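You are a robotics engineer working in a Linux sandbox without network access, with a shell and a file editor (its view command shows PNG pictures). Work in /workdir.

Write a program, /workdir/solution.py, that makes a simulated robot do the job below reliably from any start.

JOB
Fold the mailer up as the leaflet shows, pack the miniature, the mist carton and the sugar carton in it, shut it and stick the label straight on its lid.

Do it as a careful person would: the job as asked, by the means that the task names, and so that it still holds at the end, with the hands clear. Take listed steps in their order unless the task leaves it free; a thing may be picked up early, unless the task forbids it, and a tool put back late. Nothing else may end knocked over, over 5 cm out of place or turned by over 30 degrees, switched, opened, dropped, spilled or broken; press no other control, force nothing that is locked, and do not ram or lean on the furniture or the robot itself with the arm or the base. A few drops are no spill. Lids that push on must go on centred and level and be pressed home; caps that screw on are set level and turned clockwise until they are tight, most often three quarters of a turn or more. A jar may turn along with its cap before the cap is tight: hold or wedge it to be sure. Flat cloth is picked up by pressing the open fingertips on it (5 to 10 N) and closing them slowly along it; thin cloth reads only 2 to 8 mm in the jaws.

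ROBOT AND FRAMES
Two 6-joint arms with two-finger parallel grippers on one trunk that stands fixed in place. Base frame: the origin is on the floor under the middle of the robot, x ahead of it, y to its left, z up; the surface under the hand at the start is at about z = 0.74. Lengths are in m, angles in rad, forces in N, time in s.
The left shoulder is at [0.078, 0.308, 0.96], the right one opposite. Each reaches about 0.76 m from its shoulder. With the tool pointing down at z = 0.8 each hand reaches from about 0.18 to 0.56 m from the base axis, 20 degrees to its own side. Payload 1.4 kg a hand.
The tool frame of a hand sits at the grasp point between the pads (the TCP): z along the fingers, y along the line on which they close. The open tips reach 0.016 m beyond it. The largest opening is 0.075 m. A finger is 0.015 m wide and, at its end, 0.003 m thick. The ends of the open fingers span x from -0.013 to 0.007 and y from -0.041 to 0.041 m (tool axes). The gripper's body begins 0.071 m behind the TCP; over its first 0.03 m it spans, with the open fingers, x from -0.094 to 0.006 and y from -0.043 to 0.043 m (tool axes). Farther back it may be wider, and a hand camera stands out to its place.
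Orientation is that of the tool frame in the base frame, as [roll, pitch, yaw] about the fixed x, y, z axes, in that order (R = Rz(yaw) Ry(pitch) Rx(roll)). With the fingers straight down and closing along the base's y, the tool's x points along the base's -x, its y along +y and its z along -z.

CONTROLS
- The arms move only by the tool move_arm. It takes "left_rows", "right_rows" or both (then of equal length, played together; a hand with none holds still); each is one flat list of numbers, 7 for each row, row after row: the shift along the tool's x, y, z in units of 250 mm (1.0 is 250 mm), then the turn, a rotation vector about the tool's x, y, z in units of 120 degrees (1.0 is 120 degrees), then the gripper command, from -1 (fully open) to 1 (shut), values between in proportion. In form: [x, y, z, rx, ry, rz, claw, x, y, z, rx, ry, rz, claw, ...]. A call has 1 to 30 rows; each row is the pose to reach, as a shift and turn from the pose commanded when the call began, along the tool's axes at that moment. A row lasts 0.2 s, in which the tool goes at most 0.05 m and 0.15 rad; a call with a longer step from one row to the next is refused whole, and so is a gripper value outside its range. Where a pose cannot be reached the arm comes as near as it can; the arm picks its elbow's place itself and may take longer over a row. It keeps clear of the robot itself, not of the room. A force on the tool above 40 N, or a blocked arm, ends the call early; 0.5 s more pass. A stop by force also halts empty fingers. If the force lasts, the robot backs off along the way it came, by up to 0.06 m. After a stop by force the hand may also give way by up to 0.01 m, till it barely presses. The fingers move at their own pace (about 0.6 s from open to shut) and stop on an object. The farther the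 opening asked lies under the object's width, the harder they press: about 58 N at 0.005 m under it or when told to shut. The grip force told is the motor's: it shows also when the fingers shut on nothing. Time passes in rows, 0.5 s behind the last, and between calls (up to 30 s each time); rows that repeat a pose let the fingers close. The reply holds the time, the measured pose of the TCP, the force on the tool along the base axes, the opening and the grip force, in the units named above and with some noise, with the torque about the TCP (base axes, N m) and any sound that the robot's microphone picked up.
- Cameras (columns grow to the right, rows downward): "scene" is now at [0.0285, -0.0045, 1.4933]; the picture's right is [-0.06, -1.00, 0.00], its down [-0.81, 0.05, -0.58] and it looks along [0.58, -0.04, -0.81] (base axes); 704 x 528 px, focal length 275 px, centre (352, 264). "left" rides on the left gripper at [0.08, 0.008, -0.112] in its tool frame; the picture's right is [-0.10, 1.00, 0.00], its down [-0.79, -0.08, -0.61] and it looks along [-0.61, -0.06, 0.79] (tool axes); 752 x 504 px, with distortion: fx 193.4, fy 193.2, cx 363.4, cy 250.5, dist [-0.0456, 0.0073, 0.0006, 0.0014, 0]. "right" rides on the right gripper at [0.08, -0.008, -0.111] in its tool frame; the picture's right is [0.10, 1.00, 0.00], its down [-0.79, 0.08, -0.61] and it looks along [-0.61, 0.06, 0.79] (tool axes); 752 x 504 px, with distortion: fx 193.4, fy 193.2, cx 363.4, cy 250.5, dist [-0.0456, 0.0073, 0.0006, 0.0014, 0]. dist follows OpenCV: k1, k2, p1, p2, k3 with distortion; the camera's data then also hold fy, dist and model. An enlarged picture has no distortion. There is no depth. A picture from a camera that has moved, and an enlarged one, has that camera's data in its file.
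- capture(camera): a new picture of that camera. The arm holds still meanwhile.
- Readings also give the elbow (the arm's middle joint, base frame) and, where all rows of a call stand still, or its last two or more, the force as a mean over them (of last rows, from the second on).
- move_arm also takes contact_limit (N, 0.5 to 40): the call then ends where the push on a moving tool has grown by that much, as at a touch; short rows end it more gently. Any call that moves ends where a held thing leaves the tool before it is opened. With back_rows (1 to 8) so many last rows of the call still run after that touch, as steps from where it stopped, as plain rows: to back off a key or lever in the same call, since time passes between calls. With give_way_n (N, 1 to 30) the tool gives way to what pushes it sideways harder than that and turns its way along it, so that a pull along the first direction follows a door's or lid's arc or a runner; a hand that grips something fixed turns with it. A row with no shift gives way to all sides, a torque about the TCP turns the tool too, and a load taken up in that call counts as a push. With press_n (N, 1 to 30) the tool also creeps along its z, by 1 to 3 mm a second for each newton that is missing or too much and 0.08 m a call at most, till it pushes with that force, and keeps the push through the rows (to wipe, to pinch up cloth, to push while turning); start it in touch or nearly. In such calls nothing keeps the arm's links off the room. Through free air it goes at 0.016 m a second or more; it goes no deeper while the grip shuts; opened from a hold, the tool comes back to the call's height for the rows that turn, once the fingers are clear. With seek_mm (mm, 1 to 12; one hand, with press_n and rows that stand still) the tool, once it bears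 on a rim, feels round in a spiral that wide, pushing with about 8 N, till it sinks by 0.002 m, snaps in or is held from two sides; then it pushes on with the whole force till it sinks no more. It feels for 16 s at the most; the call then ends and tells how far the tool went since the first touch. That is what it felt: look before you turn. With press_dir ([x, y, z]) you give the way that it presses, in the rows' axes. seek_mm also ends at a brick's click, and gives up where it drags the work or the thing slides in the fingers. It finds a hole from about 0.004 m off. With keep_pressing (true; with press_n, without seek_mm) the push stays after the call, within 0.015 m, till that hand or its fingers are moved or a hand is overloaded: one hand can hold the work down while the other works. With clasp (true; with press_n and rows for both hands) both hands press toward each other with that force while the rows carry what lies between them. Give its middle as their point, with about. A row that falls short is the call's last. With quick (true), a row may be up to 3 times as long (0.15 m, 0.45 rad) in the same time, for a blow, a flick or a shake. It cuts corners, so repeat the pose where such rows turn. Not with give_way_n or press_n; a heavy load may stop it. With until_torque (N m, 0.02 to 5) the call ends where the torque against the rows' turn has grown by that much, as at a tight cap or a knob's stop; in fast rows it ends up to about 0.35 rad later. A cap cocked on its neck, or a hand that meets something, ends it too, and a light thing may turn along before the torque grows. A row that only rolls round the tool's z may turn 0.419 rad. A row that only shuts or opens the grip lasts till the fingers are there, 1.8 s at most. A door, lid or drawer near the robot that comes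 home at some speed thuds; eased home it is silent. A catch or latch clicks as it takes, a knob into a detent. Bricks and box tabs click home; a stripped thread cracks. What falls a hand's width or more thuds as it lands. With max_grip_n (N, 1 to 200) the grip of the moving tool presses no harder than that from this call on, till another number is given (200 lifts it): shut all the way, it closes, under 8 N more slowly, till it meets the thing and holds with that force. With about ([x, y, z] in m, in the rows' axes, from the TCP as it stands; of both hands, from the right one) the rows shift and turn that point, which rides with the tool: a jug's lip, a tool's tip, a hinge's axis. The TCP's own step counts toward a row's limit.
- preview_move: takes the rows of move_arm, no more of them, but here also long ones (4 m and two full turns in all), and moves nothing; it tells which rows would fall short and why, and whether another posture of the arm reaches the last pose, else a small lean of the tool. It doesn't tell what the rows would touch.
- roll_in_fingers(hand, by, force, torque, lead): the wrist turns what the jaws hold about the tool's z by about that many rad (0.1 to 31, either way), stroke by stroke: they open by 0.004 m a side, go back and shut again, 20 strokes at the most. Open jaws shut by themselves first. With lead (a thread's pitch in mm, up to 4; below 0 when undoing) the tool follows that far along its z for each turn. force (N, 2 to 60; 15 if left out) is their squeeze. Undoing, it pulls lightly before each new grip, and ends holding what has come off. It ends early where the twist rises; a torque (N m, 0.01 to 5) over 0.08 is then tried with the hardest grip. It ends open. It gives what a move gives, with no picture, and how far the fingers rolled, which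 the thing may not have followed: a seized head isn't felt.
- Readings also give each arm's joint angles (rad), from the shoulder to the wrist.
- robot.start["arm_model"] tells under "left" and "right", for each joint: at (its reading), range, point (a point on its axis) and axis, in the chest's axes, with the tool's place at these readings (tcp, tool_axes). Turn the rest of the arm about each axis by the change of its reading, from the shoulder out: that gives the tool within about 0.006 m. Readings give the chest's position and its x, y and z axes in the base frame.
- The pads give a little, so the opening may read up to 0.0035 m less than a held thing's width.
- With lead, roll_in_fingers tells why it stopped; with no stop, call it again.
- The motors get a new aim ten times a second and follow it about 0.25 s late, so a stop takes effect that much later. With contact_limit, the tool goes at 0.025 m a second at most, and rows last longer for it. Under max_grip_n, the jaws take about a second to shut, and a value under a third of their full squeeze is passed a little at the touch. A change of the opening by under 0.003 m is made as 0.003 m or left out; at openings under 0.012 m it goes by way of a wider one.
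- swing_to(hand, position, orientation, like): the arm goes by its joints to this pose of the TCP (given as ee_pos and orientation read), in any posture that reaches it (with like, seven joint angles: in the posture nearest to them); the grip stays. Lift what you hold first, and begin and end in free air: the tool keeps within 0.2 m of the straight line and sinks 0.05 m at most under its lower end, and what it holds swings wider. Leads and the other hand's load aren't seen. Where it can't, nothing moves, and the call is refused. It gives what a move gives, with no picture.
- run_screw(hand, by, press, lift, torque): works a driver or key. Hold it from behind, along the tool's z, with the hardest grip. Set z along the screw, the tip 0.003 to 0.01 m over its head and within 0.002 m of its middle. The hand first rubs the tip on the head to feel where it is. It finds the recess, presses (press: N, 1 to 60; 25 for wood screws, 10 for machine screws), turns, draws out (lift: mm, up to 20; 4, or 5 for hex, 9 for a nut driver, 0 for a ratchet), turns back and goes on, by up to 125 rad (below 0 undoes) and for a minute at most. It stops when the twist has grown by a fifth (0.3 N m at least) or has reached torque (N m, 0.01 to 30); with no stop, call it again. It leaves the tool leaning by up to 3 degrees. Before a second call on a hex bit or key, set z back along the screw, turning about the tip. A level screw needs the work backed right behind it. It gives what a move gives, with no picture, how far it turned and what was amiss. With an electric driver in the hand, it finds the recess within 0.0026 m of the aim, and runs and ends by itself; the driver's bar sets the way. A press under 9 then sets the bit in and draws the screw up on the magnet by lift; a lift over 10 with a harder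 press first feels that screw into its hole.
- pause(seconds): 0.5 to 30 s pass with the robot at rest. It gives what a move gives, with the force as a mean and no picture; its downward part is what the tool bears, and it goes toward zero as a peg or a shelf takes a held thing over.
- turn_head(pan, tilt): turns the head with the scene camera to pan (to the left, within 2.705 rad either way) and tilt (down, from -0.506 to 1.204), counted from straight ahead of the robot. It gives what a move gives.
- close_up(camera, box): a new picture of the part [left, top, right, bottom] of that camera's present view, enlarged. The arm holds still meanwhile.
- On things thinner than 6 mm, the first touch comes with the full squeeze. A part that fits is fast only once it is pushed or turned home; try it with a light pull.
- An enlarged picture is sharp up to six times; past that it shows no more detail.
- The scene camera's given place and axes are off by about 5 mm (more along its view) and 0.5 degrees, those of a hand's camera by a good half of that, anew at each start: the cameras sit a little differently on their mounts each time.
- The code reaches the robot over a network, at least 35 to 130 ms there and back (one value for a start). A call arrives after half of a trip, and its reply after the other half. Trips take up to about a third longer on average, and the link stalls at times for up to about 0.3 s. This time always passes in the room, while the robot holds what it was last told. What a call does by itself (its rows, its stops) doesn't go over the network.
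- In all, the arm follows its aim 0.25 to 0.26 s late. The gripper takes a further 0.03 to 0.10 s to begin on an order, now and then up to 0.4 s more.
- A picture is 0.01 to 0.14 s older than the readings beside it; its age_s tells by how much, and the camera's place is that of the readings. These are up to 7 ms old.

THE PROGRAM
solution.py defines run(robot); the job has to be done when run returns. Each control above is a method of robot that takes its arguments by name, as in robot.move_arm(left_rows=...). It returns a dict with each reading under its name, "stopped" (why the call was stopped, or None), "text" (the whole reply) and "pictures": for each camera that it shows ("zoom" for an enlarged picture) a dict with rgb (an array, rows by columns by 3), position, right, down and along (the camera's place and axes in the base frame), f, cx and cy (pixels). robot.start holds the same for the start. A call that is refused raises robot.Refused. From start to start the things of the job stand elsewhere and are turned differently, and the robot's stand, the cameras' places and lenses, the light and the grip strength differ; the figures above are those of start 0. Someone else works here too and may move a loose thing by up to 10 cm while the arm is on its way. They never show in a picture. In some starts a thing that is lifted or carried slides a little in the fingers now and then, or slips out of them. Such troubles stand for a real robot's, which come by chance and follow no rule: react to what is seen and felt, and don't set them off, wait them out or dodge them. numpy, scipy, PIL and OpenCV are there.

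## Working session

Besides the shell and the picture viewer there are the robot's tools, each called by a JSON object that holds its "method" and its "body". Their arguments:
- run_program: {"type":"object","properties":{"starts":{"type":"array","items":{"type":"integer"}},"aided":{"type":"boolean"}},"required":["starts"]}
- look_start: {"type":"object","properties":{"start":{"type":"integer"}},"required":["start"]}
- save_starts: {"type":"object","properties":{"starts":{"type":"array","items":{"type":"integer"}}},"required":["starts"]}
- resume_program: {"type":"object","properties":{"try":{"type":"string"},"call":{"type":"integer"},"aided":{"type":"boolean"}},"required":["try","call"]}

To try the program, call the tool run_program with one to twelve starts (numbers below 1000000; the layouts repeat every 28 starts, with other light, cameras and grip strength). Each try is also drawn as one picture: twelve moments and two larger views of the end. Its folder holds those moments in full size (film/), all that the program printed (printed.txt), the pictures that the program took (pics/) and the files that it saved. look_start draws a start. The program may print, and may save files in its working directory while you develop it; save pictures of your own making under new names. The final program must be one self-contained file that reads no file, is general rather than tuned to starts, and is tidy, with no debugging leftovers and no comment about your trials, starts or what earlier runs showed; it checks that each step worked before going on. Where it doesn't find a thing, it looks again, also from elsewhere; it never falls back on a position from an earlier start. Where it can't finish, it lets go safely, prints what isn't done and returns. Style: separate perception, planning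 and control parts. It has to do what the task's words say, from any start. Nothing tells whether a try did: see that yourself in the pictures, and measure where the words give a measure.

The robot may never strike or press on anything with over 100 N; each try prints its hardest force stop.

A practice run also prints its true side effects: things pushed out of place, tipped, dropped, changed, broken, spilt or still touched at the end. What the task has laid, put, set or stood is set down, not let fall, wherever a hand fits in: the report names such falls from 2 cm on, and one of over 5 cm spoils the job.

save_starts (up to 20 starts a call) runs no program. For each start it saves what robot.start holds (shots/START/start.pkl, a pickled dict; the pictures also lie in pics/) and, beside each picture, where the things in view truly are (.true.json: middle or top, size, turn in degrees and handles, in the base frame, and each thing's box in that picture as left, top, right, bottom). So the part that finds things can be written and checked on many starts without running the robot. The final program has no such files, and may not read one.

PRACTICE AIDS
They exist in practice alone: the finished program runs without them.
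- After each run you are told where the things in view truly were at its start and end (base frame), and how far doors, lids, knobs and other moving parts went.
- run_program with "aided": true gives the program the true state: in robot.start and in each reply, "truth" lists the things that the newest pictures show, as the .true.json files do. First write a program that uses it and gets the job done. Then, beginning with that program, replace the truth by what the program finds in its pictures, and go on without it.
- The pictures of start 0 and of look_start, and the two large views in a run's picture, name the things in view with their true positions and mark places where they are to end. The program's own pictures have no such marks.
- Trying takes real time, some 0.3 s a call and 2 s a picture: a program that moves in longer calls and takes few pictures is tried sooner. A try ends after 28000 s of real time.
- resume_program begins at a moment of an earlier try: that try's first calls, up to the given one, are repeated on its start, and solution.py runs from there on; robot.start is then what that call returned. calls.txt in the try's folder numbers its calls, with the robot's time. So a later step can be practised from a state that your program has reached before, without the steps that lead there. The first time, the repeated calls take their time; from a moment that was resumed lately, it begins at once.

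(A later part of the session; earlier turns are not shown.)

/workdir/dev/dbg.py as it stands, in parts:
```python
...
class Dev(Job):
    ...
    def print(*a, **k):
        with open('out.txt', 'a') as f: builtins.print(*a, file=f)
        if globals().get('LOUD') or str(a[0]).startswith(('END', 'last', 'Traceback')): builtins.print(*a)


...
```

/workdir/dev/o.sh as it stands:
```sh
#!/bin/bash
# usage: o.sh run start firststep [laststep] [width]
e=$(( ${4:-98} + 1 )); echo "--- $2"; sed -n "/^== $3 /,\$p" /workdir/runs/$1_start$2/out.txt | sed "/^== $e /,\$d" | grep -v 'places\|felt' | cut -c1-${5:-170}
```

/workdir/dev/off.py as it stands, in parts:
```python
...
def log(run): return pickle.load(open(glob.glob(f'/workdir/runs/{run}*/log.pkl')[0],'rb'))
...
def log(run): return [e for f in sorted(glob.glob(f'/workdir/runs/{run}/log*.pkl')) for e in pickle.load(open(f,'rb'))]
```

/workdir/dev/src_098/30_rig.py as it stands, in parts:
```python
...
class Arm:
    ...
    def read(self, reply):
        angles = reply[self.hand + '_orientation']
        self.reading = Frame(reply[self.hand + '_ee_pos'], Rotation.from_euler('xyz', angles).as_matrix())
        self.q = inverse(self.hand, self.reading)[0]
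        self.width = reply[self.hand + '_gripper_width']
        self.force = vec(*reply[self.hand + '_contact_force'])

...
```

```bash
cd /workdir && cat src/42_cartons.py; sh dev/o.sh 098 322 13 13 | cut -c1-230
```

```text
# ----------------------------------------------------------------------------------------------
# Control: the cartons and the label
# ----------------------------------------------------------------------------------------------

CARTON_GRIP = 6.   # N
CARRY_HEIGHT = 45.


class Cargo(Block):
    """A carton in the jaws, in the tool's frame: which it is, how it lay and with what lean it was taken."""

    def __init__(self, name, source, lean):
        super().__init__(round_carton(source.size, lean, 0).frame.inverse(), source.size)
        self.name, self.source, self.lean = name, source, lean


def drag_carton(job, name):
    """Draw a carton with the fingertips toward where the left hand can take it."""
    drag = choose_drag({hand: job.obstacles(hand, without=name) for hand in HANDS}, job.cartons[name])
    if drag is None:
        raise Trouble(f'the {name} lies out of reach')
    side, touch, shift = drag
    hand = Hand(job, side, Frame())
    hand.reach(touch.shifted(0.025 * UP))
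    hand.go(touch, touch.pushing(-3 * UP), speed=0.04)
    hand.go(touch.shifted(shift).pushing(unit(shift) - 3 * UP), speed=0.03)
    hand.lift_off()
    hand.park()
    job.observe()
    for other in job.cartons:
        job.locate(other)


def take_carton(job, name):
    """Pick a carton up with the left hand. Where its camera and the head's disagree, the head looks again and then decides."""
    hand, doubted = job.hands[0], None
    for _ in range(6):
        hand.park()
        carton = job.locate(name)
        grasp = choose_grasp(job.obstacles('left', without=name), carton)
        if grasp is None:
            drag_carton(job, name)
            continue
        frame, lean = grasp
        size, room, width = carton.size, jaw_room(carton.size), 1000 * carton.size[1]
        hand.within(frame).reach(round_carton(size, lean, room, 35))
        seen = job.locate_from_hand(name)
        job.note(f'take {name} lean {lean} ' + ('unseen' if seen is None else str(np.round(frame.inverse()(seen.frame.p) * 1000))))
        if seen is None or np.linalg.norm(seen.frame.p - frame.p) > 0.02:
            if doubted is None or np.linalg.norm(doubted - frame.p) > 0.008:
                doubted = frame.p
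                continue
            seen = carton
        taker = hand.within(Frame(seen.frame.p, rz(frame.yaw + wrap(seen.frame.yaw - frame.yaw, 180))))
        taker.go(round_carton(size, lean, room, 18), speed=0.08)
        taker.settle()
        taker.go(round_carton(size, lean, room), speed=0.06)
        taker.go(round_carton(size, lean, width + 4), *[round_carton(size, lean, width - 16)] * 3, speed=0.06, max_grip_n=CARTON_GRIP)
        if hand.holds(width):
            taker.go(round_carton(size, lean, width - 16, CARRY_HEIGHT - 10), speed=0.08)
        if hand.holds(width):
            job.held['left'] = Cargo(name, Block(taker.frame, size), lean)
            del job.cartons[name]
            return job.held['left']
        taker.go(taker.aim.opened(room), round_carton(size, lean, room, 35), speed=0.08)
    raise Trouble(f'the {name} cannot be picked up')


def set_down(hand, size, lean, base, room):
    """Lower the held carton onto what lies under it, and let go."""
    width = 1000 * size[1]
    hand.settle()
    if not hand.holds(width):
        raise Trouble('the carton has slipped out of the fingers')
    hand.go(round_carton(size, lean, width - 16, base + 3), speed=0.05)
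    hand.go(round_carton(size, lean, room, base + 3), speed=0.05)
    hand.go(round_carton(size, lean, room, base + 4), max_grip_n=200)
    hand.job.held.clear()


def put_down(job, frame):
    hand, cargo = job.hands[0].within(frame), job.held['left']
    hand.reach(round_carton(cargo.size, cargo.lean, 1000 * cargo.size[1] - 16, CARRY_HEIGHT - 10))
    set_down(hand, cargo.size, cargo.lean, 0, jaw_room(cargo.size))
    job.cartons[cargo.name] = Block(frame, cargo.size)
    hand.go(round_carton(cargo.size, cargo.lean, jaw_room(cargo.size), 35))
    hand.park()
    job.note(f'aside {cargo.name} {frame.p.round(3)} {frame.yaw:.0f}')


def put_aside(job, name, zones, open_mailer):
    """Put a carton outside the first of these zones that leaves room, where the open mailer will not be in the way of taking it."""
    cargo = take_carton(job, name)
    obstacles = job.obstacles('left', carrying=False, mailer=[job.box.points, *open_mailer])
    for upright, zone in product((True, False), zones):
        busy = np.vstack([zone, *(other.points for other in job.cartons.values())])
        spot = free_spot(obstacles, cargo.source, cargo.lean, busy, upright)
        if spot:
            put_down(job, spot)
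            return
    raise Trouble(f'there is no room for the {name}')


def lay_in(hand, size, lean, base):
    """Carry the held carton over the left wall and lay it in the middle, at that height (mm)."""
    width = 1000 * size[1]
    over = round_carton(size, lean, width - 16, 82)
    hand.reach(round_carton(size, lean, width - 16, CARRY_HEIGHT).shifted(mm(185, -12, 0)))
    hand.go(over.shifted(mm(170, -12, 0)), over.shifted(mm(60, -6, 0)), over.shifted(mm(0, 2, 0)), speed=0.15)
    hand.job.note('over', hand)
    set_down(hand, size, lean, base, width + 6)
    hand.job.note('open', hand)
    out = round_carton(size, lean, width + 6, 85)
    hand.go(out, speed=0.08)
    hand.go(out.shifted(mm(60, -10, 0)), out.shifted(mm(150, -30, 20)), speed=0.15)


LABEL_FLAT = 0.00055  # the most that the jaws read when the label lies flat between them, m
LABEL_OUT = 54.5      # how far the held label stands out from the fingertips, mm
LABEL_TWIST = 1.8     # how far it looks turned in the jaws when it will lie straight, degrees


def label_stroke(tilt, skew):
    """In the label's frame: down before its free end, under it, up, shut, and away along the line on which it peels."""
    return [at_label(y, z, tilt, width, skew) for y, z, width in (
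        (-40, 20, 30), (-37, -8.4, 30), (-26, -8.4, 30), (-24.5, 0, 20), (-20.3, 7, 10), (-18.5, 9, 4), (-18, 9.5, 0),
        (-5, 43, 0), (-20, 70, 0))]


def take_label(job):
    job.locate_label()
    job.table.feeder = feeder_under(job.label)
    hand, stroke = job.hands[1].within(job.label), label_stroke(job.tilt, job.skew)
    hand.reach(stroke[0].shifted(0.025 * UP))
    hand.go(*stroke[:2], speed=0.1)
    hand.settle()
    hand.go(*stroke[2:4], speed=0.03)
    for _ in range(3):
        hand.go(*stroke[4:6], speed=0.03, max_grip_n=200)
        hand.go(*[stroke[6]] * 3, max_grip_n=7)
        if hand.arm.width < LABEL_FLAT:
            break
    hand.go(*stroke[7:], speed=0.03)


def lay_label(hand, helper):
    """Touch the lid with the label's far end, lay it down from there, hold it with the other hand and press it all over."""
    def laying(angle, width=0., back=0.):
        return at_label(36 - LABEL_OUT * cos(angle) - back, 69.5 + LABEL_OUT * sin(angle), 62, width, hand.job.skew).carried(straighten)

    straighten = Frame()
    hand.hover(laying(28).shifted(0.03 * UP))
    offset = hand.job.label_offset(Frame(mm(0, 36, 99.5), rx(-28)) @ Frame(mm(0, -33, 0)))
    if offset and (abs(offset.yaw - LABEL_TWIST) > 2 or abs(offset.p[0]) > 0.008):
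        straighten = Frame(offset.p * (1, 0, 0), rz(offset.yaw - LABEL_TWIST)).inverse()
    hand.go(laying(28).shifted(0.012 * UP), speed=0.05)
    hand.settle()
    hand.go(*map(laying, (28, 20, 12, 7)), speed=0.03)
    hand.job.held.clear()
    helper.reach(on_shut_lid(60, 22, 40))
    helper.go(on_shut_lid(0, 14, 15))
    helper.go(on_shut_lid(0, 13), on_shut_lid(0, 13, 0, 5), speed=0.04)
    hand.go(laying(7, 10), laying(6, 10, 25), speed=0.03)
    hand.go(laying(6, 10, 25).shifted(mm(60, 0, 50)))
    hand.park()
    dab = (14, 0), (5, 0), (0, 0), (0, 4), (0, 4), (4, 0), (14, 0)
    helper.go(*(on_shut_lid(x, y, *touch) for y, x in product((20, -2, -24), (0, 15, -15)) for touch in dab), speed=0.06)
    helper.lift_off()
--- 322
== 13 shutting the lid state939 t=1008
#949 drawn 6/6 to [ 0.403 -0.   ] -80
 954 park F=91 |2,-10,-1
 957 obs moved 3,-9,-1
 971 side top 7 L(e -2,0,1 L 2,-0,-6 w29) tL=88 iL=91 
 974 side top 13 L(e 0,-1,-1 L 1,-0,-12 w29) tL=95 iL=84 
 977 side top 20 L(e 2,-5,-5 L 2,-0,-19 w29) 
   lag/extra  -4/-0.3 4/0.5 -7/-0.1 0/-0.2 -1/-1.0 -1/-1.0 4/-0.7 5/0.0 4/0.6 5/1.5
 1003 tucked R(e 2,5,5 L -1,7,-5 w72) Lid=60 Fl=115 
 1006 astride R(e -2,13,5 L -1,2,-8 w52) Lid=55 Fl=111 wL=113 |-8,10,7
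 1009 67 R(e -2,14,1 L -0,-2,-7 w66) Lid=58 wL=115 |-8,10,7
   lag/extra  5/-0.7 3/-1.0 0/-1.0 -1/-1.0
 1024 home R(e 1,10,-7 L -0,-2,-17 w69) Lid=92 Fl=88 wL=100 |-8,10,7
 1027 park |-8,10,7
 1030 park |-8,10,7
 1033 obs moved -7,9,7
```

```bash
cd /workdir && cat dev/dbg.py dev/see.py; ls runs/098_start326 | head -60; ls runs/098_start326/pics | tail -40 | tr '\n' ' '
```

```text
import pickle, time, traceback
np.set_printoptions(precision=4, suppress=True, linewidth=170)
TRUE_NAME = {'front wall': 'front', 'back wall': 'back', 'lid': 'lid', 'tuck flap': 'flap'}
for _s, _w in (('L', 'left'), ('R', 'right')):
    TRUE_NAME.update({f'{_w} front ear': 'front ear' + _s, f'{_w} back ear': 'back ear' + _s, f'{_w} outer wall': 'outer' + _s, f'{_w} wall top': 'top' + _s,
                      f'{_w} inner wall': 'inner' + _s, f'{_w} lid wing': 'wing' + _s})
SHORT = {n: {'front': 'F', 'back': 'B', 'lid': 'Lid', 'flap': 'Fl'}.get(n) or ''.join(w[0] for w in n[:-1].split()) + n[-1] for n in PANELS}


class Spy:
    """Counts calls and keeps the truth."""
    def __init__(self, robot):
        self.r = robot; self.start = robot.start; self.Refused = robot.Refused; self.n = 0; self.truth = {}
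    def __getattr__(self, name):
        def call(**kw):
            rep = getattr(self.r, name)(**kw); self.n += 1
            if rep.get('stopped'): print(f'#{self.n} STOP', rep['stopped'][:110])
            heard = rep.get('text', '').partition('heard')[2].split('\n')[0]
            if heard and not globals().get('Fake'): print(f'#{self.n} heard{heard[:60]}')
            if rep.get('truth'): self.truth = {t['name'].replace('mailer ', ''): t for t in rep['truth']}
            return rep
        return call


def freeze(o):
    if isinstance(o, dict): return {k: freeze(v) for k, v in o.items()}
    if isinstance(o, (list, tuple)): return type(o)(freeze(v) for v in o)
    if type(o).__name__ in ('Frame', 'Aim', 'Arm', 'ArmModel', 'Mailer', 'Block', 'Table', 'Cargo'): return {'__c': type(o).__name__, **freeze(o.__dict__)}
    return o
def thaw(o):
    if isinstance(o, dict):
        d = {k: thaw(v) for k, v in o.items() if k != '__c'}
        if '__c' in o: x = object.__new__(globals()[o['__c']]); x.__dict__.update(d); return Mailer(x.frame, x.angles) if o['__c'] == 'Mailer' else x
        return d
    if isinstance(o, (list, tuple)): return type(o)(thaw(v) for v in o)
    return o
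def pack_view(v):
    return dict(png=cv2.imencode('.png', v.rgb)[1].tobytes(), position=v.frame.p, right=v.frame.R[:, 0], down=v.frame.R[:, 1], along=v.frame.R[:, 2], f=v.f[0], fy=v.f[1], cx=v.centre[0], cy=v.centre[1], dist=v.dist)


class Dev(Job):
    """Takes the mailer from the truth, and logs."""
    first, last, tries, verbose, C, step = 0, 99, 1, True, None, -1
    def __init__(s, robot):
        spy = Spy(robot); s.log = []; s.shown = {}; s.sticky = {}
        st = min(map(pickle.loads, STATES), key=lambda st: abs(st['reply']['t'] - robot.start['t']) + 100 * np.abs(vec(*st['reply']['left_ee_pos']) - robot.start['left_ee_pos']).sum()) if 'STATES' in globals() else None
        if st: spy.n, spy.start = st['n'], st['reply']
        Job.__init__(s, spy)
        if st:
            s.rig.__dict__.update(thaw(st['rig'])); s.__dict__.update(thaw(st['job'])); s.hands = [Hand(s, h) for h in HANDS]; s.first = s.step; s.rig.look()
        s.L, s.R = s.hands
    def keep(s):
        st = dict(n=s.rig.robot.n, reply={k: v for k, v in s.rig.reply.items() if k not in ('pictures', 'truth')},
                  rig=freeze({k: v for k, v in s.rig.__dict__.items() if k not in ('robot', 'reply', 'overview')}),
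                  job=freeze({k: v for k, v in s.__dict__.items() if k not in ('rig', 'hands', 'L', 'R', 'log', 'demands', 'first', 'last', 'tries', 'verbose')}))
        pickle.dump(st, open(f'state{s.rig.robot.n}.pkl', 'wb'))
    def true_box(s):
        T = s.rig.robot.truth; m = T.get('mailer')
        if m is None: return None, 0, 0
        F = flat(*m['centre'][:2], m['yaw'])
        if s.C is None: s.C = s.box.frame @ F.inverse()
        s.sticky.update({TRUE_NAME[k]: t['now'] for k, t in T.items() if 'now' in t})
        return Mailer(s.C @ F, s.sticky), m['tilt'], m['centre'][2] - 0.7415
    def shot(s, tag, v=None, prior=None):
        v = v or s.look(s.box.frame(mm(0, 50, 40)), 0.46); box, tilt, z = s.true_box()
        s.log.append(dict(n=s.rig.robot.n, tag=tag, step=s.step, view=pack_view(v), tint=s.tint, true=freeze(box), tilt=tilt, prior=freeze(prior or s.box), seen=freeze(s.box), arms=freeze(s.rig.arms), T=s.rig.robot.truth, cartons=freeze(s.cartons), C=freeze(s.C)))
        return box, tilt, z
    def tell(s, box, tilt, z):
        if box is None: return 'no truth'
        d = s.box.frame.inverse() @ box.frame; out = ''
        for n, a in box.angles.items():
            if abs(a - s.shown.get(n, 0)) > 2.5: out += f'{SHORT[n]}={a:.0f} '; s.shown[n] = a
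        if np.abs(d.p).max() > 0.0025 or abs(d.yaw) > 1.5 or tilt > 1: out += f'|{d.p[0] * 1000:.0f},{d.p[1] * 1000:.0f},{d.yaw:.0f}' + (f' t{tilt}' if tilt > 1 else '')
        return out
    def now(s, hand):
        a = hand.arm; r = lambda v: ','.join(f'{x:.0f}' for x in v); B = s.box.frame.R.T; m = vec(SIDE[hand.name] * -1, 1, 1)
        return f"{hand.name[0].upper()}(e {r(-m * (B @ a.lag) * 1000)} L {r(m * (B @ a.load))} w{a.width * 1000:.0f})"
    def note(s, tag, *hands):
        if tag is None: return
        if getattr(s, 'traced', ''): print('   lag/extra', s.traced); s.traced = ''
        if not hands: print(f'#{s.rig.robot.n}', tag)
        elif s.verbose: print(f' {s.rig.robot.n + 1}', tag, *(s.now(h) for h in hands), s.tell(*s.shot(tag)))
    def evidence(s, size):
        if size > 0.5: print(f' {s.rig.robot.n} SEARCH')
        s.ev = Job.evidence(s, size); return s.ev
    def observe(s, doubts=(), **expected):
        prior = s.box.folded(**expected); view = Job.observe(s, doubts, **expected); mis = s.ev.mismatch(s.box); del s.ev
        box, tilt, z = s.shot('observe', view, prior); t = s.tell(box, tilt, z) if box else ''; d = prior.frame.inverse() @ s.box.frame
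        fresh = [TRUE_NAME[k] for k, v in s.rig.robot.truth.items() if 'now' in v]
        seen = ' '.join(f'{SHORT[n]}~{a:.0f}' for n, a in s.box.angles.items() if n in doubts or (box and n in fresh and abs(a - box.angles[n]) > 10) or (not box and abs(a - prior.angles[n]) > 8))
        moved = f'moved {d.p[0] * 1000:.0f},{d.p[1] * 1000:.0f},{d.yaw:.0f}' if np.abs(d.p).max() > 0.005 or abs(d.yaw) > 3 else ''
        if t or seen or moved or mis > 0.06: print(f' {s.rig.robot.n} obs', *filter(None, (t, seen, moved, f'MIS {mis:.2f}' * int(mis > 0.06))))
        return view
    def begin(s, k):
        s.step = k
        if k > s.last: raise Trouble('enough')
        s.keep(); print(f'== {k} {STEPS[k].name} state{s.rig.robot.n} t={s.rig.reply["t"]:.0f}')
    def trace(s, hand, extra, way): s.traced = getattr(s, 'traced', '') + f' {hand.arm.lag @ way * 1000:.0f}/{extra:.1f}'
    def main(s, body=None):
        try:
            if s.box is None: s.survey()
            (body or s.work)()
        except Trouble as e: print('END:', e)
        except Exception: print(traceback.format_exc())
        s.keep(); print('last state', s.rig.robot.n, 't', s.rig.reply['t'])
        for i in range(0, len(s.log), 50): pickle.dump(s.log[i:i + 50], open(f'log{i:04d}.pkl', 'wb'))


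def WHY(o, *aims):
    for a in aims:
        q, room = o.model.solve(a.frame); body = np.vstack([*o.model.parts(q, a.width)[1:], a.frame(o.cargo)])
        print('   why', a.tips, 'q', q.round(2), 'room %.2f things %.3f table %.3f other %.3f z %.3f plat %.3f' % (room, o.things.query(body)[0].min(), o.table.clearance(body).min(), o.other_arm.query(body)[0].min(), body[:, 2].min() - TABLE, body_room(o.model, forward(o.model.hand, q), a.width)))


if 'sys' not in globals():
    import builtins
    def print(*a, **k):
        with open('out.txt', 'a') as f: builtins.print(*a, file=f)
        if globals().get('LOUD') or str(a[0]).startswith(('END', 'last', 'Traceback')): builtins.print(*a)


def _park(self, park=Hand.park):
    if self.job.verbose and self.job.step >= 0 and np.linalg.norm(self.arm.aim.tips - self.job.box.frame.p) < 0.3:
        t = self.job.tell(*self.job.shot('park'))
        if t: print(f' {self.rig.robot.n} park', t)
    park(self)
Hand.park = _park


def _load(self):
    bent = (inverse(self.hand, self.command.frame)[0] - self.q) / FRICTION
    return np.linalg.lstsq(levers(self.hand, self.q) / (STIFFNESS * FRICTION)[:, None], bent, rcond=None)[0]
Arm.load = property(_load)
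ArmModel.shyness = 0.
# usage: see.py run n1 n2 ... [crop=x0,y0,x1,y1] [scale=s]  -> pics/m.png of logged shots
exec(open('/workdir/dev/off.py').read())
opt=dict(a.split('=') for a in sys.argv[1:] if '=' in a); args=[a for a in sys.argv[1:] if '=' not in a]
ims=[]
for a in args:
    if '_' in a: Lg=log(a); continue
    e=min(Lg,key=lambda e:abs(e['n']-int(a))); im=bgr(unpack_view(e['view']))
    if 'crop' in opt: x0,y0,x1,y1=map(int,opt['crop'].split(',')); im=im[y0:y1,x0:x1]
    s=float(opt.get('scale',1)); im=cv2.resize(im,None,fx=s,fy=s,interpolation=cv2.INTER_AREA if s<1 else cv2.INTER_CUBIC)
    cv2.putText(im,f"{e['n']} {e['tag']}",(4,14),0,0.5,(0,0,255),1,cv2.LINE_AA); ims.append(im)
c=int(opt.get('cols',2)); ims=[cv2.resize(i,ims[0].shape[1::-1]) for i in ims]
while len(ims)%c and len(ims)>c: ims.append(0*ims[0])
os.makedirs('/workdir/pics',exist_ok=True); cv2.imwrite('/workdir/pics/m.png',np.vstack([np.hstack(ims[i:i+c]) for i in range(0,len(ims),c)])); print(ims[0].shape)
calls.txt
film
film.png
log0000.pkl
log0050.pkl
log0100.pkl
out.txt
pics
printed.txt
solution.py
state1015.pkl
state1085.pkl
state1142.pkl
state221.pkl
state323.pkl
state349.pkl
state449.pkl
state475.pkl
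state610.pkl
state691.pkl
state74.pkl
state749.pkl
state789.pkl
state825.pkl
state856.pkl
state887.pkl
state938.pkl
898_zoom.json 898_zoom.png 905_zoom.json 905_zoom.png 908_zoom.json 908_zoom.png 911_zoom.json 911_zoom.png 917_zoom.json 917_zoom.png 924_zoom.json 924_zoom.png 930_zoom.json 930_zoom.png 937_zoom.json 937_zoom.png 940_zoom.json 940_zoom.png 943_zoom.json 943_zoom.png 948_zoom.json 948_zoom.png 956_zoom.json 956_zoom.png 959_zoom.json 959_zoom.png 962_zoom.json 962_zoom.png 967_zoom.json 967_zoom.png 976_zoom.json 976_zoom.png 980_zoom.json 980_zoom.png 989_zoom.json 989_zoom.png 993_zoom.json 993_zoom.png 996_zoom.json 996_zoom.png 
```

```bash
cd /workdir && python3 dev/see.py 098_start326 959 992 1003 1015 && grep -n "def over_flap" -A14 src/20_poses.py && grep -n "def on_lid" -A10 src/20_poses.py && python3 - <<'E'
exec(open('/workdir/dev/off.py').read())
L=log('098_start326')
for e in L:
    if 900<e['n']<1060: print(e['n'],e['tag'],{k:round(v['now']) for k,v in e['T'].items() if 'now' in v and ('lid' in k or 'flap' in k)})
L=log('098_start312')
for e in L:
    if e['n']<200:
        t=e['T'].get('mist carton'); print(e['n'],e['tag'],t and (t['centre'],t['yaw']))
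E
```

```text
(528, 704, 3)
179:def over_flap(lid, flap, clear=0., width=72):
180-    """The front fingertip on the flap's outer face, with the push that the two creases take."""
181-    place = on('flap', (10, 248, -1.5 - clear), back=90, lid=lid, flap=flap)
182-    normal = np.interp(flap, (50, 100, 115), (0.5, 3.3, 5.5))
183-    along = (np.interp(lid, (-20, 20), (0, 150)) - normal * (45 + 90 * cos(flap))) / (90 * sin(flap))
184-    push = normal * -vec(0, cos(lid + flap), sin(lid + flap)) + along * vec(0, -sin(lid + flap), cos(lid + flap))
185-    return pose(place, (12, 25), 0, width, push * (clear == 0), -BACK)
186-
187-
188-def on_lid(lid, lean, width, force, back=0.):
189-    """The rear fingertip on the lid."""
190-    place = on('lid', (10, 155, -1), back=90, lid=lid)
191-    return pose(place, (12, lean), 0, width, back * BACK - force * UP, BACK)
192-
193-
188:def on_lid(lid, lean, width, force, back=0.):
189-    """The rear fingertip on the lid."""
190-    place = on('lid', (10, 155, -1), back=90, lid=lid)
191-    return pose(place, (12, lean), 0, width, back * BACK - force * UP, BACK)
192-
193-
194-def fingertip(place, lean=(0, 0), camera=90):
195-    """The shut fingertips on flat card."""
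196-    return pose((*place, 3), lean, camera)
197-
198-
902 park {'left lid wing': 100, 'lid': -18}
905 observe {}
908 observe {'left lid wing': 100, 'lid': -18, 'tuck flap': 1}
913 observe {'left lid wing': 100, 'lid': -18}
922 folded {'right lid wing': 101, 'tuck flap': 96, 'lid': -23}
926 park {'right lid wing': 101, 'left lid wing': 100, 'tuck flap': 55}
935 park {'left lid wing': 100, 'lid': -20, 'tuck flap': 55}
938 observe {}
941 observe {'left lid wing': 100, 'lid': -20, 'tuck flap': 55}
952 side top 7 {'left lid wing': 100, 'lid': -20, 'tuck flap': 55}
955 side top 13 {'left lid wing': 100, 'lid': -20, 'tuck flap': 55}
958 side top 20 {'left lid wing': 100, 'lid': -20, 'tuck flap': 55}
959 observe {'left lid wing': 100, 'lid': -20, 'tuck flap': 55}
992 tucked {'lid': 17, 'tuck flap': 65, 'left lid wing': 100, 'right lid wing': 101}
1003 observe {'tuck flap': 65, 'lid': 18, 'left lid wing': 100, 'right lid wing': 100}
1004 park {'tuck flap': 65, 'lid': 18, 'left lid wing': 100, 'right lid wing': 100}
1007 park {'tuck flap': 65, 'lid': 18, 'right lid wing': 100, 'left lid wing': 100}
1014 observe {}
1015 observe {}
1018 observe {'left lid wing': 100, 'tuck flap': 65, 'lid': 18}
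1025 side top 7 {'left lid wing': 100, 'lid': 18, 'tuck flap': 65}
1028 side top 13 {'left lid wing': 100, 'lid': 18, 'tuck flap': 65}
1031 side top 20 {'left lid wing': 100, 'lid': 18, 'tuck flap': 65}
1032 observe {'left lid wing': 100, 'lid': 18, 'tuck flap': 65}
1057 tucked {'lid': 58, 'tuck flap': 115, 'left lid wing': 100, 'right lid wing': 100}
9 observe ([0.565, 0.154, 0.748], 82.0)
76 park ([0.631, 0.148, 0.748], 87.0)
88 park ([0.633, 0.149, 0.748], 87.0)
91 observe ([0.633, 0.149, 0.748], 87.0)
104 park ([0.634, 0.15, 0.748], 86.0)
107 observe ([0.634, 0.15, 0.748], 86.0)
120 park ([0.611, 0.151, 0.755], 86.0)
123 observe ([0.611, 0.151, 0.755], 86.0)
138 park ([0.595, 0.155, 0.748], 82.0)
143 observe ([0.595, 0.155, 0.748], 82.0)
158 park ([0.58, 0.183, 0.748], 82.0)
163 observe ([0.58, 0.183, 0.748], 82.0)
169 observe ([0.58, 0.183, 0.748], 82.0)
172 observe ([0.58, 0.183, 0.748], 82.0)
175 observe ([0.58, 0.183, 0.748], 82.0)
186 park ([0.58, 0.183, 0.748], 82.0)
189 park ([0.58, 0.183, 0.748], 82.0)
192 observe ([0.58, 0.183, 0.748], 82.0)
195 observe ([0.58, 0.183, 0.748], 82.0)
```

View /workdir/pics/m.png

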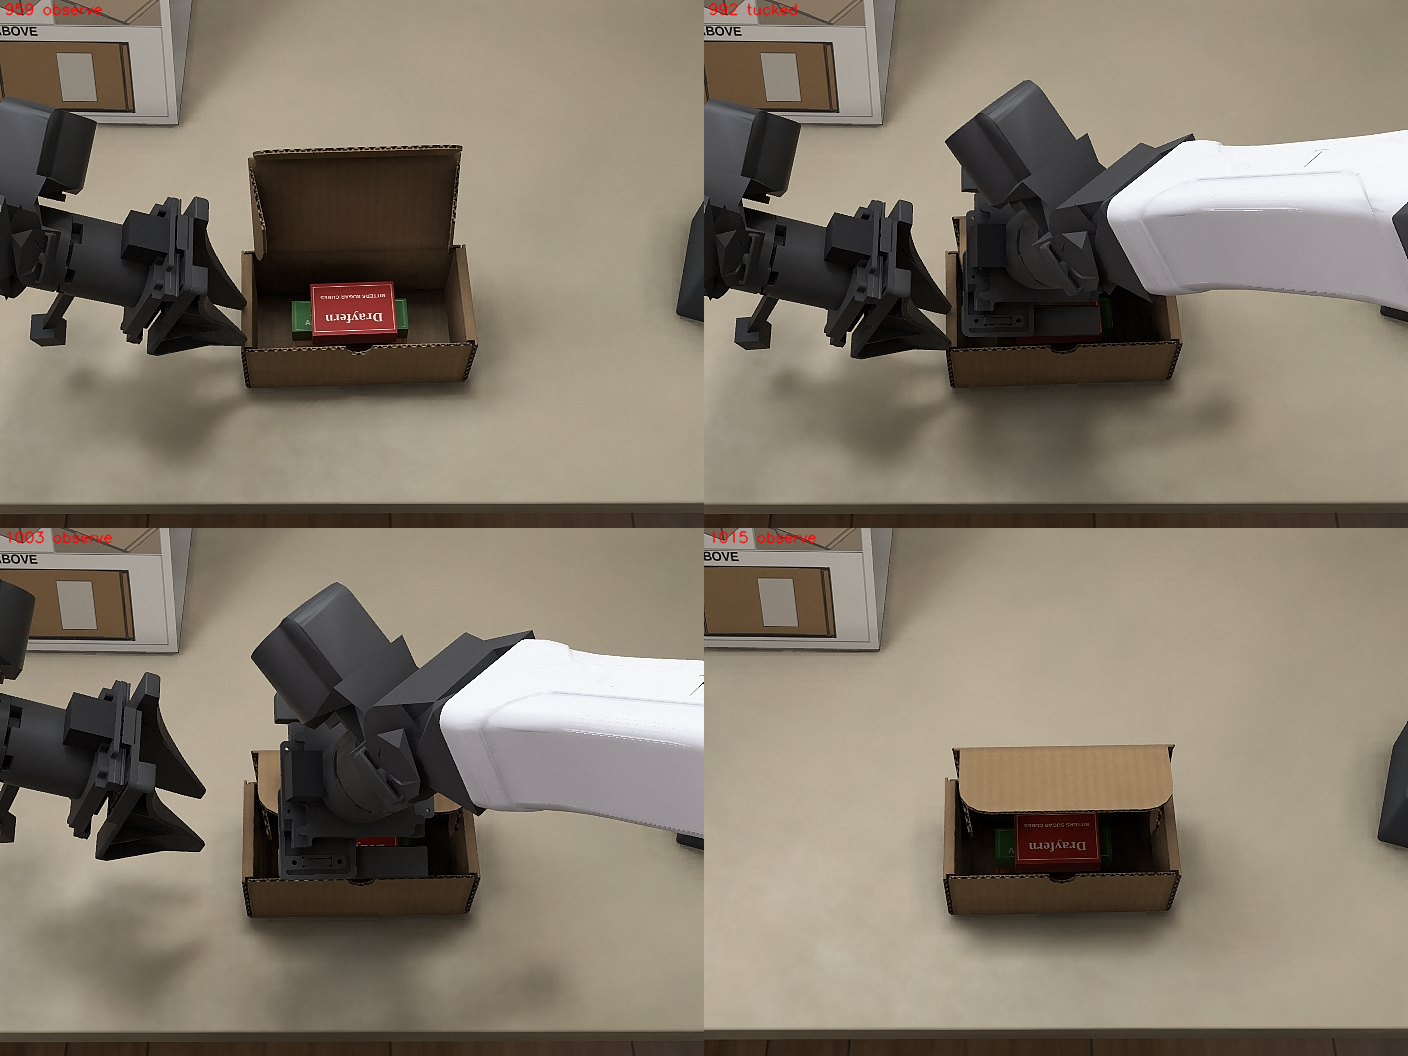

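```bash
cd /workdir && cat src/30_rig.py; sed -n 1,45p src/20_poses.py; grep -n "CARTONS =" -A3 src/*.py; grep -n "def round_carton" -A8 src/20_poses.py; cat dev/off.py; sed -n 76,125p runs/098_start312/calls.txt | cut -c1-110 | tr '\n' ';'
```

```text
# ----------------------------------------------------------------------------------------------
# Control
# ----------------------------------------------------------------------------------------------

FRICTION = vec(.0045, .012, .0095, .007, .0075, .006)   # how far each joint stays behind its command, rad
BACKLASH = vec(.003, .0007, .0007, .0009, .0026, .002)
TOO_CLOSE = 'a hand comes too close to the robot'


class Arm:
    """One arm's state: what it was told, and what that takes to overcome friction."""

    def __init__(self, hand, reply):
        self.hand, self.model = hand, ArmModel(hand)
        self.read(reply)
        self.lash = np.zeros(6)
        self.restart(Aim(self.reading, self.width))

    def read(self, reply):
        angles = reply[self.hand + '_orientation']
        self.reading = Frame(reply[self.hand + '_ee_pos'], Rotation.from_euler('xyz', angles).as_matrix())
        self.q = inverse(self.hand, self.reading)[0]
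        self.width = reply[self.hand + '_gripper_width']
        self.force = vec(*reply[self.hand + '_contact_force'])

    def restart(self, command):
        self.command, self.goal, self.lead = command, self.q, np.zeros(6)
        self.aim = Aim(self.tool, command.width)

    @property
    def true_q(self):
        return self.q - self.lash

    @property
    def tool(self):
        return self.model.tool(self.true_q)

    @property
    def lag(self):
        """How far the fingertips are from their aim."""
        return self.aim.tips - self.tool(vec(0, 0, TIP))

    @property
    def lacking(self):
        """The further push that would bring the fingertips to their aim."""
        arms = levers(self.hand, self.q)
        return np.linalg.solve(arms.T @ (arms / STIFFNESS[:, None]), self.lag)

    @property
    def parts(self):
        return self.model.parts(self.true_q, self.width)

    def refit(self, sights):
        fit_arm(self.model, sights)
        self.aim = Aim(self.model.tool(self.goal), self.aim.width)

    def shift(self, height):
        self.model.x = self.model.x + height * np.eye(len(self.model.x))[2]
        self.aim = self.aim.shifted(height * UP)

    def advance(self, aim):
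        """Carry the plan on to an aim; gives what the motors have to be told for it."""
        goal, _ = self.model.solve(aim.frame)
        joints = chain(self.hand, goal)[1]
        friction = FRICTION + vec(0, 0.019, 0, 0, 0, 0) * (np.linalg.norm(joints[4] - joints[0]) - 0.35)
        limit = np.maximum(friction, np.abs(self.lead) - np.abs(goal - self.goal))
        self.lead = np.clip(self.lead + 3 * (goal - self.goal), -limit, limit)
        self.lash = np.clip(self.lash + (goal - self.goal), -BACKLASH, BACKLASH)
        self.goal, self.aim = goal, aim
        give = levers(self.hand, goal) @ aim.push / STIFFNESS
        for share in np.linspace(1, 0, 21):
            told = forward(self.hand, np.clip(goal + self.lead + self.lash + share * give, Q_LO + 0.01, Q_HI - 0.01))
            room = body_room(self.model, told, aim.width) - 0.003
            if room > 0:
                break
        return Aim(told, aim.width).shifted(vec(max(-room, 0), 0, 0))

    def rows(self, commands):
        """move_arm's rows for these commands."""
        rows, origin = [], self.command.frame.inverse()
        for command in commands:
            step = origin @ command.frame
            rows += [*(step.p / 0.25), *(logv(step.R) / np.radians(120)), np.clip(1 - 2 * command.width / OPEN, -1, 1)]
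        return [float(v) for v in rows]


def cut(here, plans, shift, turn, jaw):
    """Cut the hands' lists of aims into steps of limited size; the k-th aims of both are reached together."""
    paths = {hand: [] for hand in plans}
    for k in range(max(map(len, plans.values()))):
        there = {hand: plan[k] if k < len(plan) and plan[k] else here[hand] for hand, plan in plans.items()}
        count = 1
        for hand in plans:
            step = here[hand].frame.inverse() @ there[hand].frame
            count = max(count, np.linalg.norm(step.p) / shift, np.linalg.norm(logv(step.R)) / turn,
                        abs(there[hand].width - here[hand].width) / jaw,
                        np.linalg.norm(there[hand].push - here[hand].push) / 2.5)
        count = int(np.ceil(count - 1e-6))
        for hand in plans:
            paths[hand] += [here[hand].toward(there[hand], (i + 1) / count) for i in range(count)]
        here = there
    return paths


class Rig:
    """The robot, moved and read in the table's frame."""

    def __init__(self, robot):
        self.robot, self.reply = robot, robot.start
        self.arms = {hand: Arm(hand, robot.start) for hand in HANDS}
        self.eye_error = Frame()
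        self.overview = None
        self.brace = None   # the hand that holds the mailer down and pushes against the other
        self.clicks = 0

    def take(self, reply):
        self.reply = reply
        self.clicks += 'click' in reply['text'].partition('heard')[2]
        for arm in self.arms.values():
            arm.read(reply)

    def move(self, speed=0.12, options=None, **plans):
        """Take the hands through their lists of aims. A stop drops both hands' pushes, which are taken up again."""
        for hand, other in zip(HANDS, HANDS[::-1]):
            held = self.arms[hand].aim
            if hand == self.brace and hand not in plans:
                plans[hand] = [held.pushing(held.push * UP - aim.push * (0.5, 0.5, 0)) for aim in plans[other]]
        for _ in range(8):
            paths = cut({hand: self.arms[hand].aim for hand in plans}, plans, 0.2 * speed, min(0.12, 0.04 + 0.6 * speed), 0.026)
            for hand, path in paths.items():
                rooms = [self.arms[hand].model.solve(aim.frame)[1] for aim in path]
                if min(rooms) < 0:
                    raise Trouble(f'the {hand} hand cannot reach {np.round(path[np.argmin(rooms)].frame.p, 3)}')
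            pressing = {hand: [arm.aim] for hand, arm in self.arms.items() if hand not in plans and arm.aim.push.any()}
            plans, hitch = self.play(paths, options or {})
            if not plans:
                return
            if hitch != TOO_CLOSE and 'left the tool' not in hitch:
                break
            if pressing:
                self.move(0.06, **pressing)
        raise Trouble(f'a move was stopped ({hitch})')

    def play(self, paths, options):
        """Send the rows for these paths; gives what a stop has left of them, and its reason."""
        commands = {hand: [self.arms[hand].advance(aim) for aim in path] for hand, path in paths.items()}
        commands = cut({hand: self.arms[hand].command for hand in paths}, commands, 0.049, 0.148, OPEN)
        first, count = 0, len(next(iter(commands.values())))
        while first < count:
            batch = self.approved({hand: part[first:first + 30] for hand, part in commands.items()})
            if batch is None:
                return {hand: path[first * len(path) // count:] for hand, path in paths.items()}, TOO_CLOSE
            self.take(self.robot.move_arm(**self.rows(batch), **options))
            if self.reply['stopped']:
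                row = re.search(r'row (\d+)', self.reply['stopped'])
                done = min(first + (int(row[1]) - 1 if row else 0), count - 1)
                for hand, arm in self.arms.items():
                    arm.restart(Aim(arm.reading, (commands[hand][done] if hand in paths else arm.command).width))
                return {hand: path[done * len(path) // count:] for hand, path in paths.items()}, self.reply['stopped']
            for hand, part in batch.items():
                self.arms[hand].command = part[-1]
            first += len(part)
        return None, None

    def rows(self, batch):
        return {hand + '_rows': self.arms[hand].rows(part) for hand, part in batch.items()}

    def approved(self, batch):
        """As many of these commands as the robot can follow; it judges by the jaws' present opening, so the rest may do later.

        None where a hand comes too close to the robot's body; that hand keeps farther off from then on."""
        while True:
            verdict = self.robot.preview_move(**self.rows(batch))['text']
            if 'fall short' not in verdict:
                return batch
            row = int(re.search(r'row (\d+)', verdict)[1])
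            if row <= 2:
                break
            batch = {hand: part[:row - 2] for hand, part in batch.items()}
        for hand in batch:
            self.arms[hand].restart(self.arms[hand].command)
        for hand, part in batch.items():
            model = self.arms[hand].model
            room = body_room(model, part[row - 1].frame, self.arms[hand].width)
            if f'{hand} hand would' in verdict and 'body' in verdict and room + model.shyness < 0.018:
                model.shyness += max(room, 0) + 0.002
                return None
        raise Trouble(verdict)

    def settle(self, *hands, tolerance=0.0012, tries=2):
        """Take out what friction has left between a free hand and its aim."""
        for _ in range(tries):
            off = [h for h in hands if np.linalg.norm(self.arms[h].tool.p - self.arms[h].aim.frame.p) > tolerance]
            if not off:
                return
            for hand in off:
                arm = self.arms[hand]
                error = arm.goal - arm.true_q
                reverse = (error * arm.lead < 0) & (np.abs(error) > 0.002)
                arm.lead = np.where(reverse, np.sign(error) * 0.85 * FRICTION, arm.lead + error)
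            self.play({hand: [self.arms[hand].aim] for hand in off}, {})

    def look(self, point=None, size=None):
        """A picture from the head camera: all of it, or enlarged to show size (m, top to bottom) round a point."""
        if point is None:
            view = self.overview = View(self.robot.capture(camera='scene')['pictures']['scene'])
        else:
            whole = self.overview
            radius = max(size / 2 * whole.f[0] / ((point - whole.frame.p) @ whole.frame.R[:, 2]), 30) * vec(4 / 3, 1)
            radius = np.minimum(radius, whole.size / 2)
            middle = np.clip(whole.project(point), radius, whole.size - radius)
            box = [int(round(v)) for v in (*(middle - radius), *(middle + radius))]
            view = View(self.robot.close_up(camera='scene', box=box)['pictures']['zoom'])
        view.frame = self.eye_error @ view.frame
        return view

    def hand_view(self, hand):
        """A picture from a hand's camera, and that camera's mount on the tool."""
        arm = self.arms[hand]
        view = View(self.robot.capture(camera=hand)['pictures'][hand])
        mount = arm.reading.inverse() @ view.frame
        view.frame = arm.model.camera(arm.true_q, mount)
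        return view, mount


# ----------------------------------------------------------------------------------------------
# Planning: poses. All are written for the right hand in the mailer's frame (mm, degrees); the
# left hand takes their mirror image.
# ----------------------------------------------------------------------------------------------

class Aim:
    """A tool frame to be reached, the jaws' opening there and the force to put on what it touches."""

    def __init__(self, frame, width, push=(0, 0, 0)):
        self.frame, self.width, self.push = frame, width, np.array(push, float)

    @property
    def tips(self):
        return self.frame(vec(0, 0, TIP))

    def toward(self, other, s):
        a, b = self.frame, other.frame
        frame = Frame(a.p + s * (b.p - a.p), a.R @ rotv(s * logv(a.R.T @ b.R)))
        return Aim(frame, self.width + s * (other.width - self.width), self.push + s * (other.push - self.push))

    def carried(self, frame):
        return Aim(frame @ self.frame, self.width, frame.R @ self.push)

    def pushing(self, push):
        return Aim(self.frame, self.width, push)

    def shifted(self, shift):
        return Aim(Frame(self.frame.p + shift, self.frame.R), self.width, self.push)

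    def tilted(self, degrees):
        """Turned about the x axis through the fingertips."""
        return self.carried(Frame(self.tips, rx(degrees)) @ Frame(-self.tips)).pushing(self.push)

    @property
    def eased(self):
        return Aim(self.frame, self.width)

    def opened(self, width):
        return Aim(self.frame, width / 1000, self.push)

    def of(self, hand):
        """The same for either hand: the left one takes the mirror image."""
        if hand == 'right':
src/05_model.py:97:CARTONS = {'miniature': mm(98, 48, 20), 'mist carton': mm(98, 30, 17), 'sugar carton': mm(70, 50, 16)}
src/05_model.py-98-LABEL, FEEDER = mm(48, 66, 0), mm(120, 118, 75)
src/05_model.py-99-
src/05_model.py-100-
199:def round_carton(size, lean, width, up=0.):
200-    """The jaws across a carton, in its frame."""
201-    return pose((0, 0, max(1000 * size[2] - 10, 6) + up), (lean, 0), 0, width)
202-
203-
204-def at_label(y, z, tilt, width, skew):
205-    """The lower fingertip of the right hand, which comes from the label's free end."""
206-    return pose(vec(0, y, z) + width / 2 * vec(0, cos(tilt), sin(tilt)), (skew, 0), 180, width).tilted(tilt)
207-
import sys,os,glob,json,time
for f in sorted(glob.glob('/workdir/src/*.py'))+['/workdir/dev/dbg.py']: exec(compile(open(f).read(),f,'exec'))
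sys.path.insert(0,'/workdir/dev')
from mont import mont
def lastrun(): return sorted(glob.glob('/workdir/runs/*'))[-1]
def bgr(v): return cv2.cvtColor(v.rgb,cv2.COLOR_RGB2BGR)
def loadview(png):
    j=json.load(open(png[:-4]+'.json')); j['rgb']=cv2.cvtColor(cv2.imread(png),cv2.COLOR_BGR2RGB); return View(j)
def truth(i):
    T={}
    for c in ['scene','right','left']:
        for t in json.load(open(f'/workdir/shots/{i}/pics/000_{c}.true.json'))['things']: T[t['name']]=t
    return T
def dots(im,uv,col=(0,0,255),r=1):
    for u in np.atleast_2d(uv):
        if np.abs(u).max()<3000: cv2.circle(im,tuple(np.round(u*8).astype(int)),r*8,col,-1,cv2.LINE_AA,3)
def survey(s):
    D=pickle.load(open(f'/workdir/runs/062_start{s}/survey.pkl','rb')); D['v']={k:View(p) for k,p in D['pics'].items()}
    E=Frame(*D['eye'])
    for k,v in D['v'].items():
        if v.dist is None: v.frame=E@v.frame
    D['B']=Frame(*D['blank']); return D
SV=(0,4,6,11,13,15,16)
def unpack_view(d): return View({**d,'rgb':cv2.imdecode(np.frombuffer(d['png'],np.uint8),1)})
def log(run): return pickle.load(open(glob.glob(f'/workdir/runs/{run}*/log.pkl')[0],'rb'))
class Still:
    Refused=Exception
    def __init__(s,start): s.start=start
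def job(run,n):
    st=pickle.load(open(glob.glob(f'/workdir/runs/{run}/state{n}.pkl')[0],'rb')); j=Dev(Still(st['reply']))
    j.rig.__dict__.update(thaw(st['rig'])); j.__dict__.update(thaw(st['job'])); j.hands=[Hand(j,h) for h in HANDS]; j.L,j.R=j.hands; return j
def log(run): return [e for f in sorted(glob.glob(f'/workdir/runs/{run}/log*.pkl')) for e in pickle.load(open(f,'rb'))]
76 98.4 s close_up;77 98.5 s preview_move;78 105.2 s move_arm;79 105.3 s close_up;80 107.2 s preview_move;81 113.7 s move_arm;82 113.8 s preview_move;83 115.6 s move_arm;84 115.7 s preview_move;85 118.6 s move_arm;86 118.7 s preview_move;87 120.1 s move_arm;88 120.1 s close_up;89 120.3 s preview_move;90 126.9 s move_arm;91 127.0 s close_up;92 127.2 s close_up;93 127.3 s close_up;94 127.4 s close_up;95 127.5 s close_up;96 129.2 s preview_move;97 135.7 s move_arm;98 135.8 s preview_move;99 137.6 s move_arm;100 137.7 s preview_move;101 140.7 s move_arm;102 140.7 s preview_move;103 142.1 s move_arm;104 142.1 s close_up;105 142.3 s preview_move;106 148.9 s move_arm;107 149.0 s close_up;108 149.2 s close_up;109 149.3 s close_up;110 149.4 s close_up;111 149.5 s close_up;112 150.9 s preview_move;113 157.4 s move_arm;114 157.5 s preview_move;115 159.5 s move_arm;116 159.8 s preview_move;117 162.8 s move_arm;118 162.8 s preview_move;119 164.2 s move_arm;120 164.3 s close_up;121 164.5 s preview_move;122 171.1 s move_arm;123 171.1 s close_up;124 171.3 s close_up;125 171.5 s close_up;
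```

```bash
cd /workdir && sed -n 95,239p src/00_head.py
```

```text
    @property
    def yaw(self):
        return np.degrees(np.arctan2(self.R[..., 1, 0], self.R[..., 0, 0]))


def flat(x, y, yaw, z=TABLE):
    """A level frame, or a row of them."""
    x, y, yaw, z = np.broadcast_arrays(x, y, yaw, z)
    return Frame(np.stack([x, y, z], -1), Rotation.from_rotvec(np.radians(yaw)[..., None] * UP).as_matrix())


# The right half of the blank's outline in its own frame: x to the right, y toward the lid.
HALF = np.array([
    (0, -102), (5.5, -103.5), (9.5, -107.5), (11, -113), (90.5, -113), (90.5, -111.5), (107, -110.5), (132, -95.3),
    (132, -48), (160.5, -48), (160.5, -44.3), (231.5, -41), (231.5, 41), (160.5, 44.3), (160.5, 48), (132, 48),
    (132, 95.3), (107, 110.5), (90.5, 111.5), (90.5, 114.5), (83, 114.5), (83, 116), (92, 117), (102, 120.3),
    (112, 126), (122, 133.8), (131, 142.5), (139.7, 153.5), (139.7, 176.5), (82.7, 196.5), (82.7, 203.5),
    (78, 203.5), (78, 241), (76, 250), (71, 258), (63, 263), (54, 265), (0, 265)]) / 1000
OUTLINE = np.vstack([HALF, HALF[-2:0:-1] * [-1, 1]])


def along_outline(polygon, step, shortest=0.006):
    """Points on the sides of a counter-clockwise polygon and the outward normals there."""
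    points, normals = [], []
    for a, b in zip(polygon, np.roll(polygon, -1, 0)):
        length = np.linalg.norm(b - a)
        if length >= shortest:
            n = max(1, int(length / step))
            points += [[*(a + (b - a) * (k + .5) / n), 0] for k in range(n)]
            normals += [[(b - a)[1] / length, (a - b)[0] / length, 0]] * n
    return np.array(points), np.array(normals)


# ----------------------------------------------------------------------------------------------
# Arm kinematics
# ----------------------------------------------------------------------------------------------

Q_LO = vec(-2.583, -1.536, 0.035, -1.536, 0.035, -2.059)
Q_HI = vec(3.019, 2.059, 3.054, 1.536, 3.107, 2.059)
UPPER_ARM, FOREARM, FOREARM_BEND, WRIST = 0.264, 0.2522, 0.2402, 0.0738
WRIST_TO_TCP = vec(0.044, 0., 0.1667)
TIP = 0.016
OPEN = 0.075
DOWN = np.diag([-1., 1., -1.])
STIFFNESS = vec(80., 80., 80., 10., 10., 10.)   # N m / rad
BALL = np.r_[np.eye(3), -np.eye(3), list(product((-0.577, 0.577), repeat=3))]


def shoulder(hand):
    return vec(0.06, 0.3 * SIDE[hand], 0.96)


def chain(hand, q):
    """The tool's frame, and a point on and the direction of each joint's axis."""
    s = SIDE[hand]
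    A = rotv([0, 0, -s * q[0]])

    def link(length, angle):
        return length * (A[:, 0] * np.sin(angle) + A[:, 2] * np.cos(angle))

    pitch = q[1] + q[2] + q[3]
    p1 = shoulder(hand) + 0.02 * A[:, 0]
    p2 = p1 + link(UPPER_ARM, q[1])
    p3 = p2 + link(FOREARM, q[1] + q[2] - FOREARM_BEND)
    p4 = p3 + link(WRIST, pitch)
    B = A @ rotv([0, pitch, 0])
    R = B @ rotv([-s * (q[4] - np.pi / 2), 0, 0]) @ rotv([0, 0, -s * q[5]])
    points = np.array([shoulder(hand), p1, p2, p3, p4, p4])
    axes = np.array([-s * A[:, 2], A[:, 1], A[:, 1], A[:, 1], -s * B[:, 0], -s * R[:, 2]])
    return Frame(p4 + R @ WRIST_TO_TCP, R), points, axes


def forward(hand, q):
    return chain(hand, q)[0]


def joint_room(q):
    return np.minimum(q - Q_LO, Q_HI - q).min(-1)


def inverse(hand, tool):
    """Joint angles for a tool frame and the least room to a joint's end (negative: out of reach)."""
    s = SIDE[hand]
    x, y, z = (tool.p - tool.R @ WRIST_TO_TCP - shoulder(hand)).T
    yaw = np.arctan2(y, x)
    rows = tool.R.T.swapaxes(0, 1)
    ahead, aside = np.cos(yaw) * rows[0] + np.sin(yaw) * rows[1], np.cos(yaw) * rows[1] - np.sin(yaw) * rows[0]
    pitch = np.arctan2(ahead[2], rows[2][2]) % (2 * np.pi)
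    r, z = np.hypot(x, y) - 0.02 - WRIST * np.sin(pitch), z - WRIST * np.cos(pitch)
    c = (r * r + z * z - UPPER_ARM ** 2 - FOREARM ** 2) / (2 * UPPER_ARM * FOREARM)
    bend = np.arccos(np.clip(c, -1, 1))
    lift = np.arctan2(r, z) - np.arctan2(FOREARM * np.sin(bend), UPPER_ARM + FOREARM * np.cos(bend))
    elbow = bend + FOREARM_BEND
    q = vec(-s * yaw, lift, elbow, pitch - lift - elbow, np.pi / 2 + s * np.arcsin(np.clip(aside[2], -1, 1)),
            -s * np.arctan2(aside[0], aside[1])).T
    return q, np.minimum(joint_room(q), (UPPER_ARM + FOREARM - np.hypot(r, z)) / 0.15)


def levers(hand, q):
    """How the fingertips move with each joint."""
    tool, points, axes = chain(hand, q)
    return np.cross(axes, tool(vec(0, 0, TIP)) - points)


class ArmModel:
    """Where the tool and its camera truly are, given the joint angles."""

    # Standard deviations of: the arm's foot (shift, turn), five joint zeros, the camera's mount (shift, turn).
    SPREAD = vec(.012, .012, .006, .02, .02, .02, .02, .02, .04, .04, .05, .002, .002, .002, .004, .004, .004)

    def __init__(self, hand):
        self.hand = hand
        self.x = np.zeros(len(self.SPREAD))
        self.shyness = 0.   # the further distance from the robot's body that refused moves have taught it

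    def foot(self, x):
        origin = shoulder(self.hand)
        return Frame(origin).nudged(x) @ Frame(-origin)

    def tool(self, q, x=None):
        x = self.x if x is None else x
        return self.foot(x) @ forward(self.hand, q + np.r_[0, x[6:11]])

    def camera(self, q, mount, x=None):
        x = self.x if x is None else x
        return self.tool(q, x) @ mount.nudged(x[11:])

    def solve(self, tool):
        q, room = inverse(self.hand, self.foot(self.x).inverse() @ tool)
        q = q - np.r_[0, self.x[6:11]]
        return q, np.minimum(room, joint_room(q))

    def wrist_motor(self, q, tool):
        """The middle of the motor that stands out from the wrist."""
        roll = SIDE[self.hand] * (q[..., 5:] + self.x[10])
        return tool.p - tool.R @ WRIST_TO_TCP - 0.085 * (np.cos(roll) * tool.R[..., 0] + np.sin(roll) * tool.R[..., 1])

    def parts(self, q, width):
        """The arm's links and the pieces of its hand, each as points round a convex body."""
        tool, joints, _ = chain(self.hand, q + np.r_[0, self.x[6:11]])
        ends = [*joints[1:5], self.wrist_motor(q, tool)]
        links = [(np.linspace(a, b, 8)[:, None] + radius * BALL).reshape(-1, 3)
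                 for a, b, radius in zip(ends, ends[1:], (0.04, 0.033, 0.03, 0.03))]
        foot = self.foot(self.x)
        return [foot(link) for link in links] + [foot(tool(piece)) for piece in hand_pieces(round(width * 500))]
```

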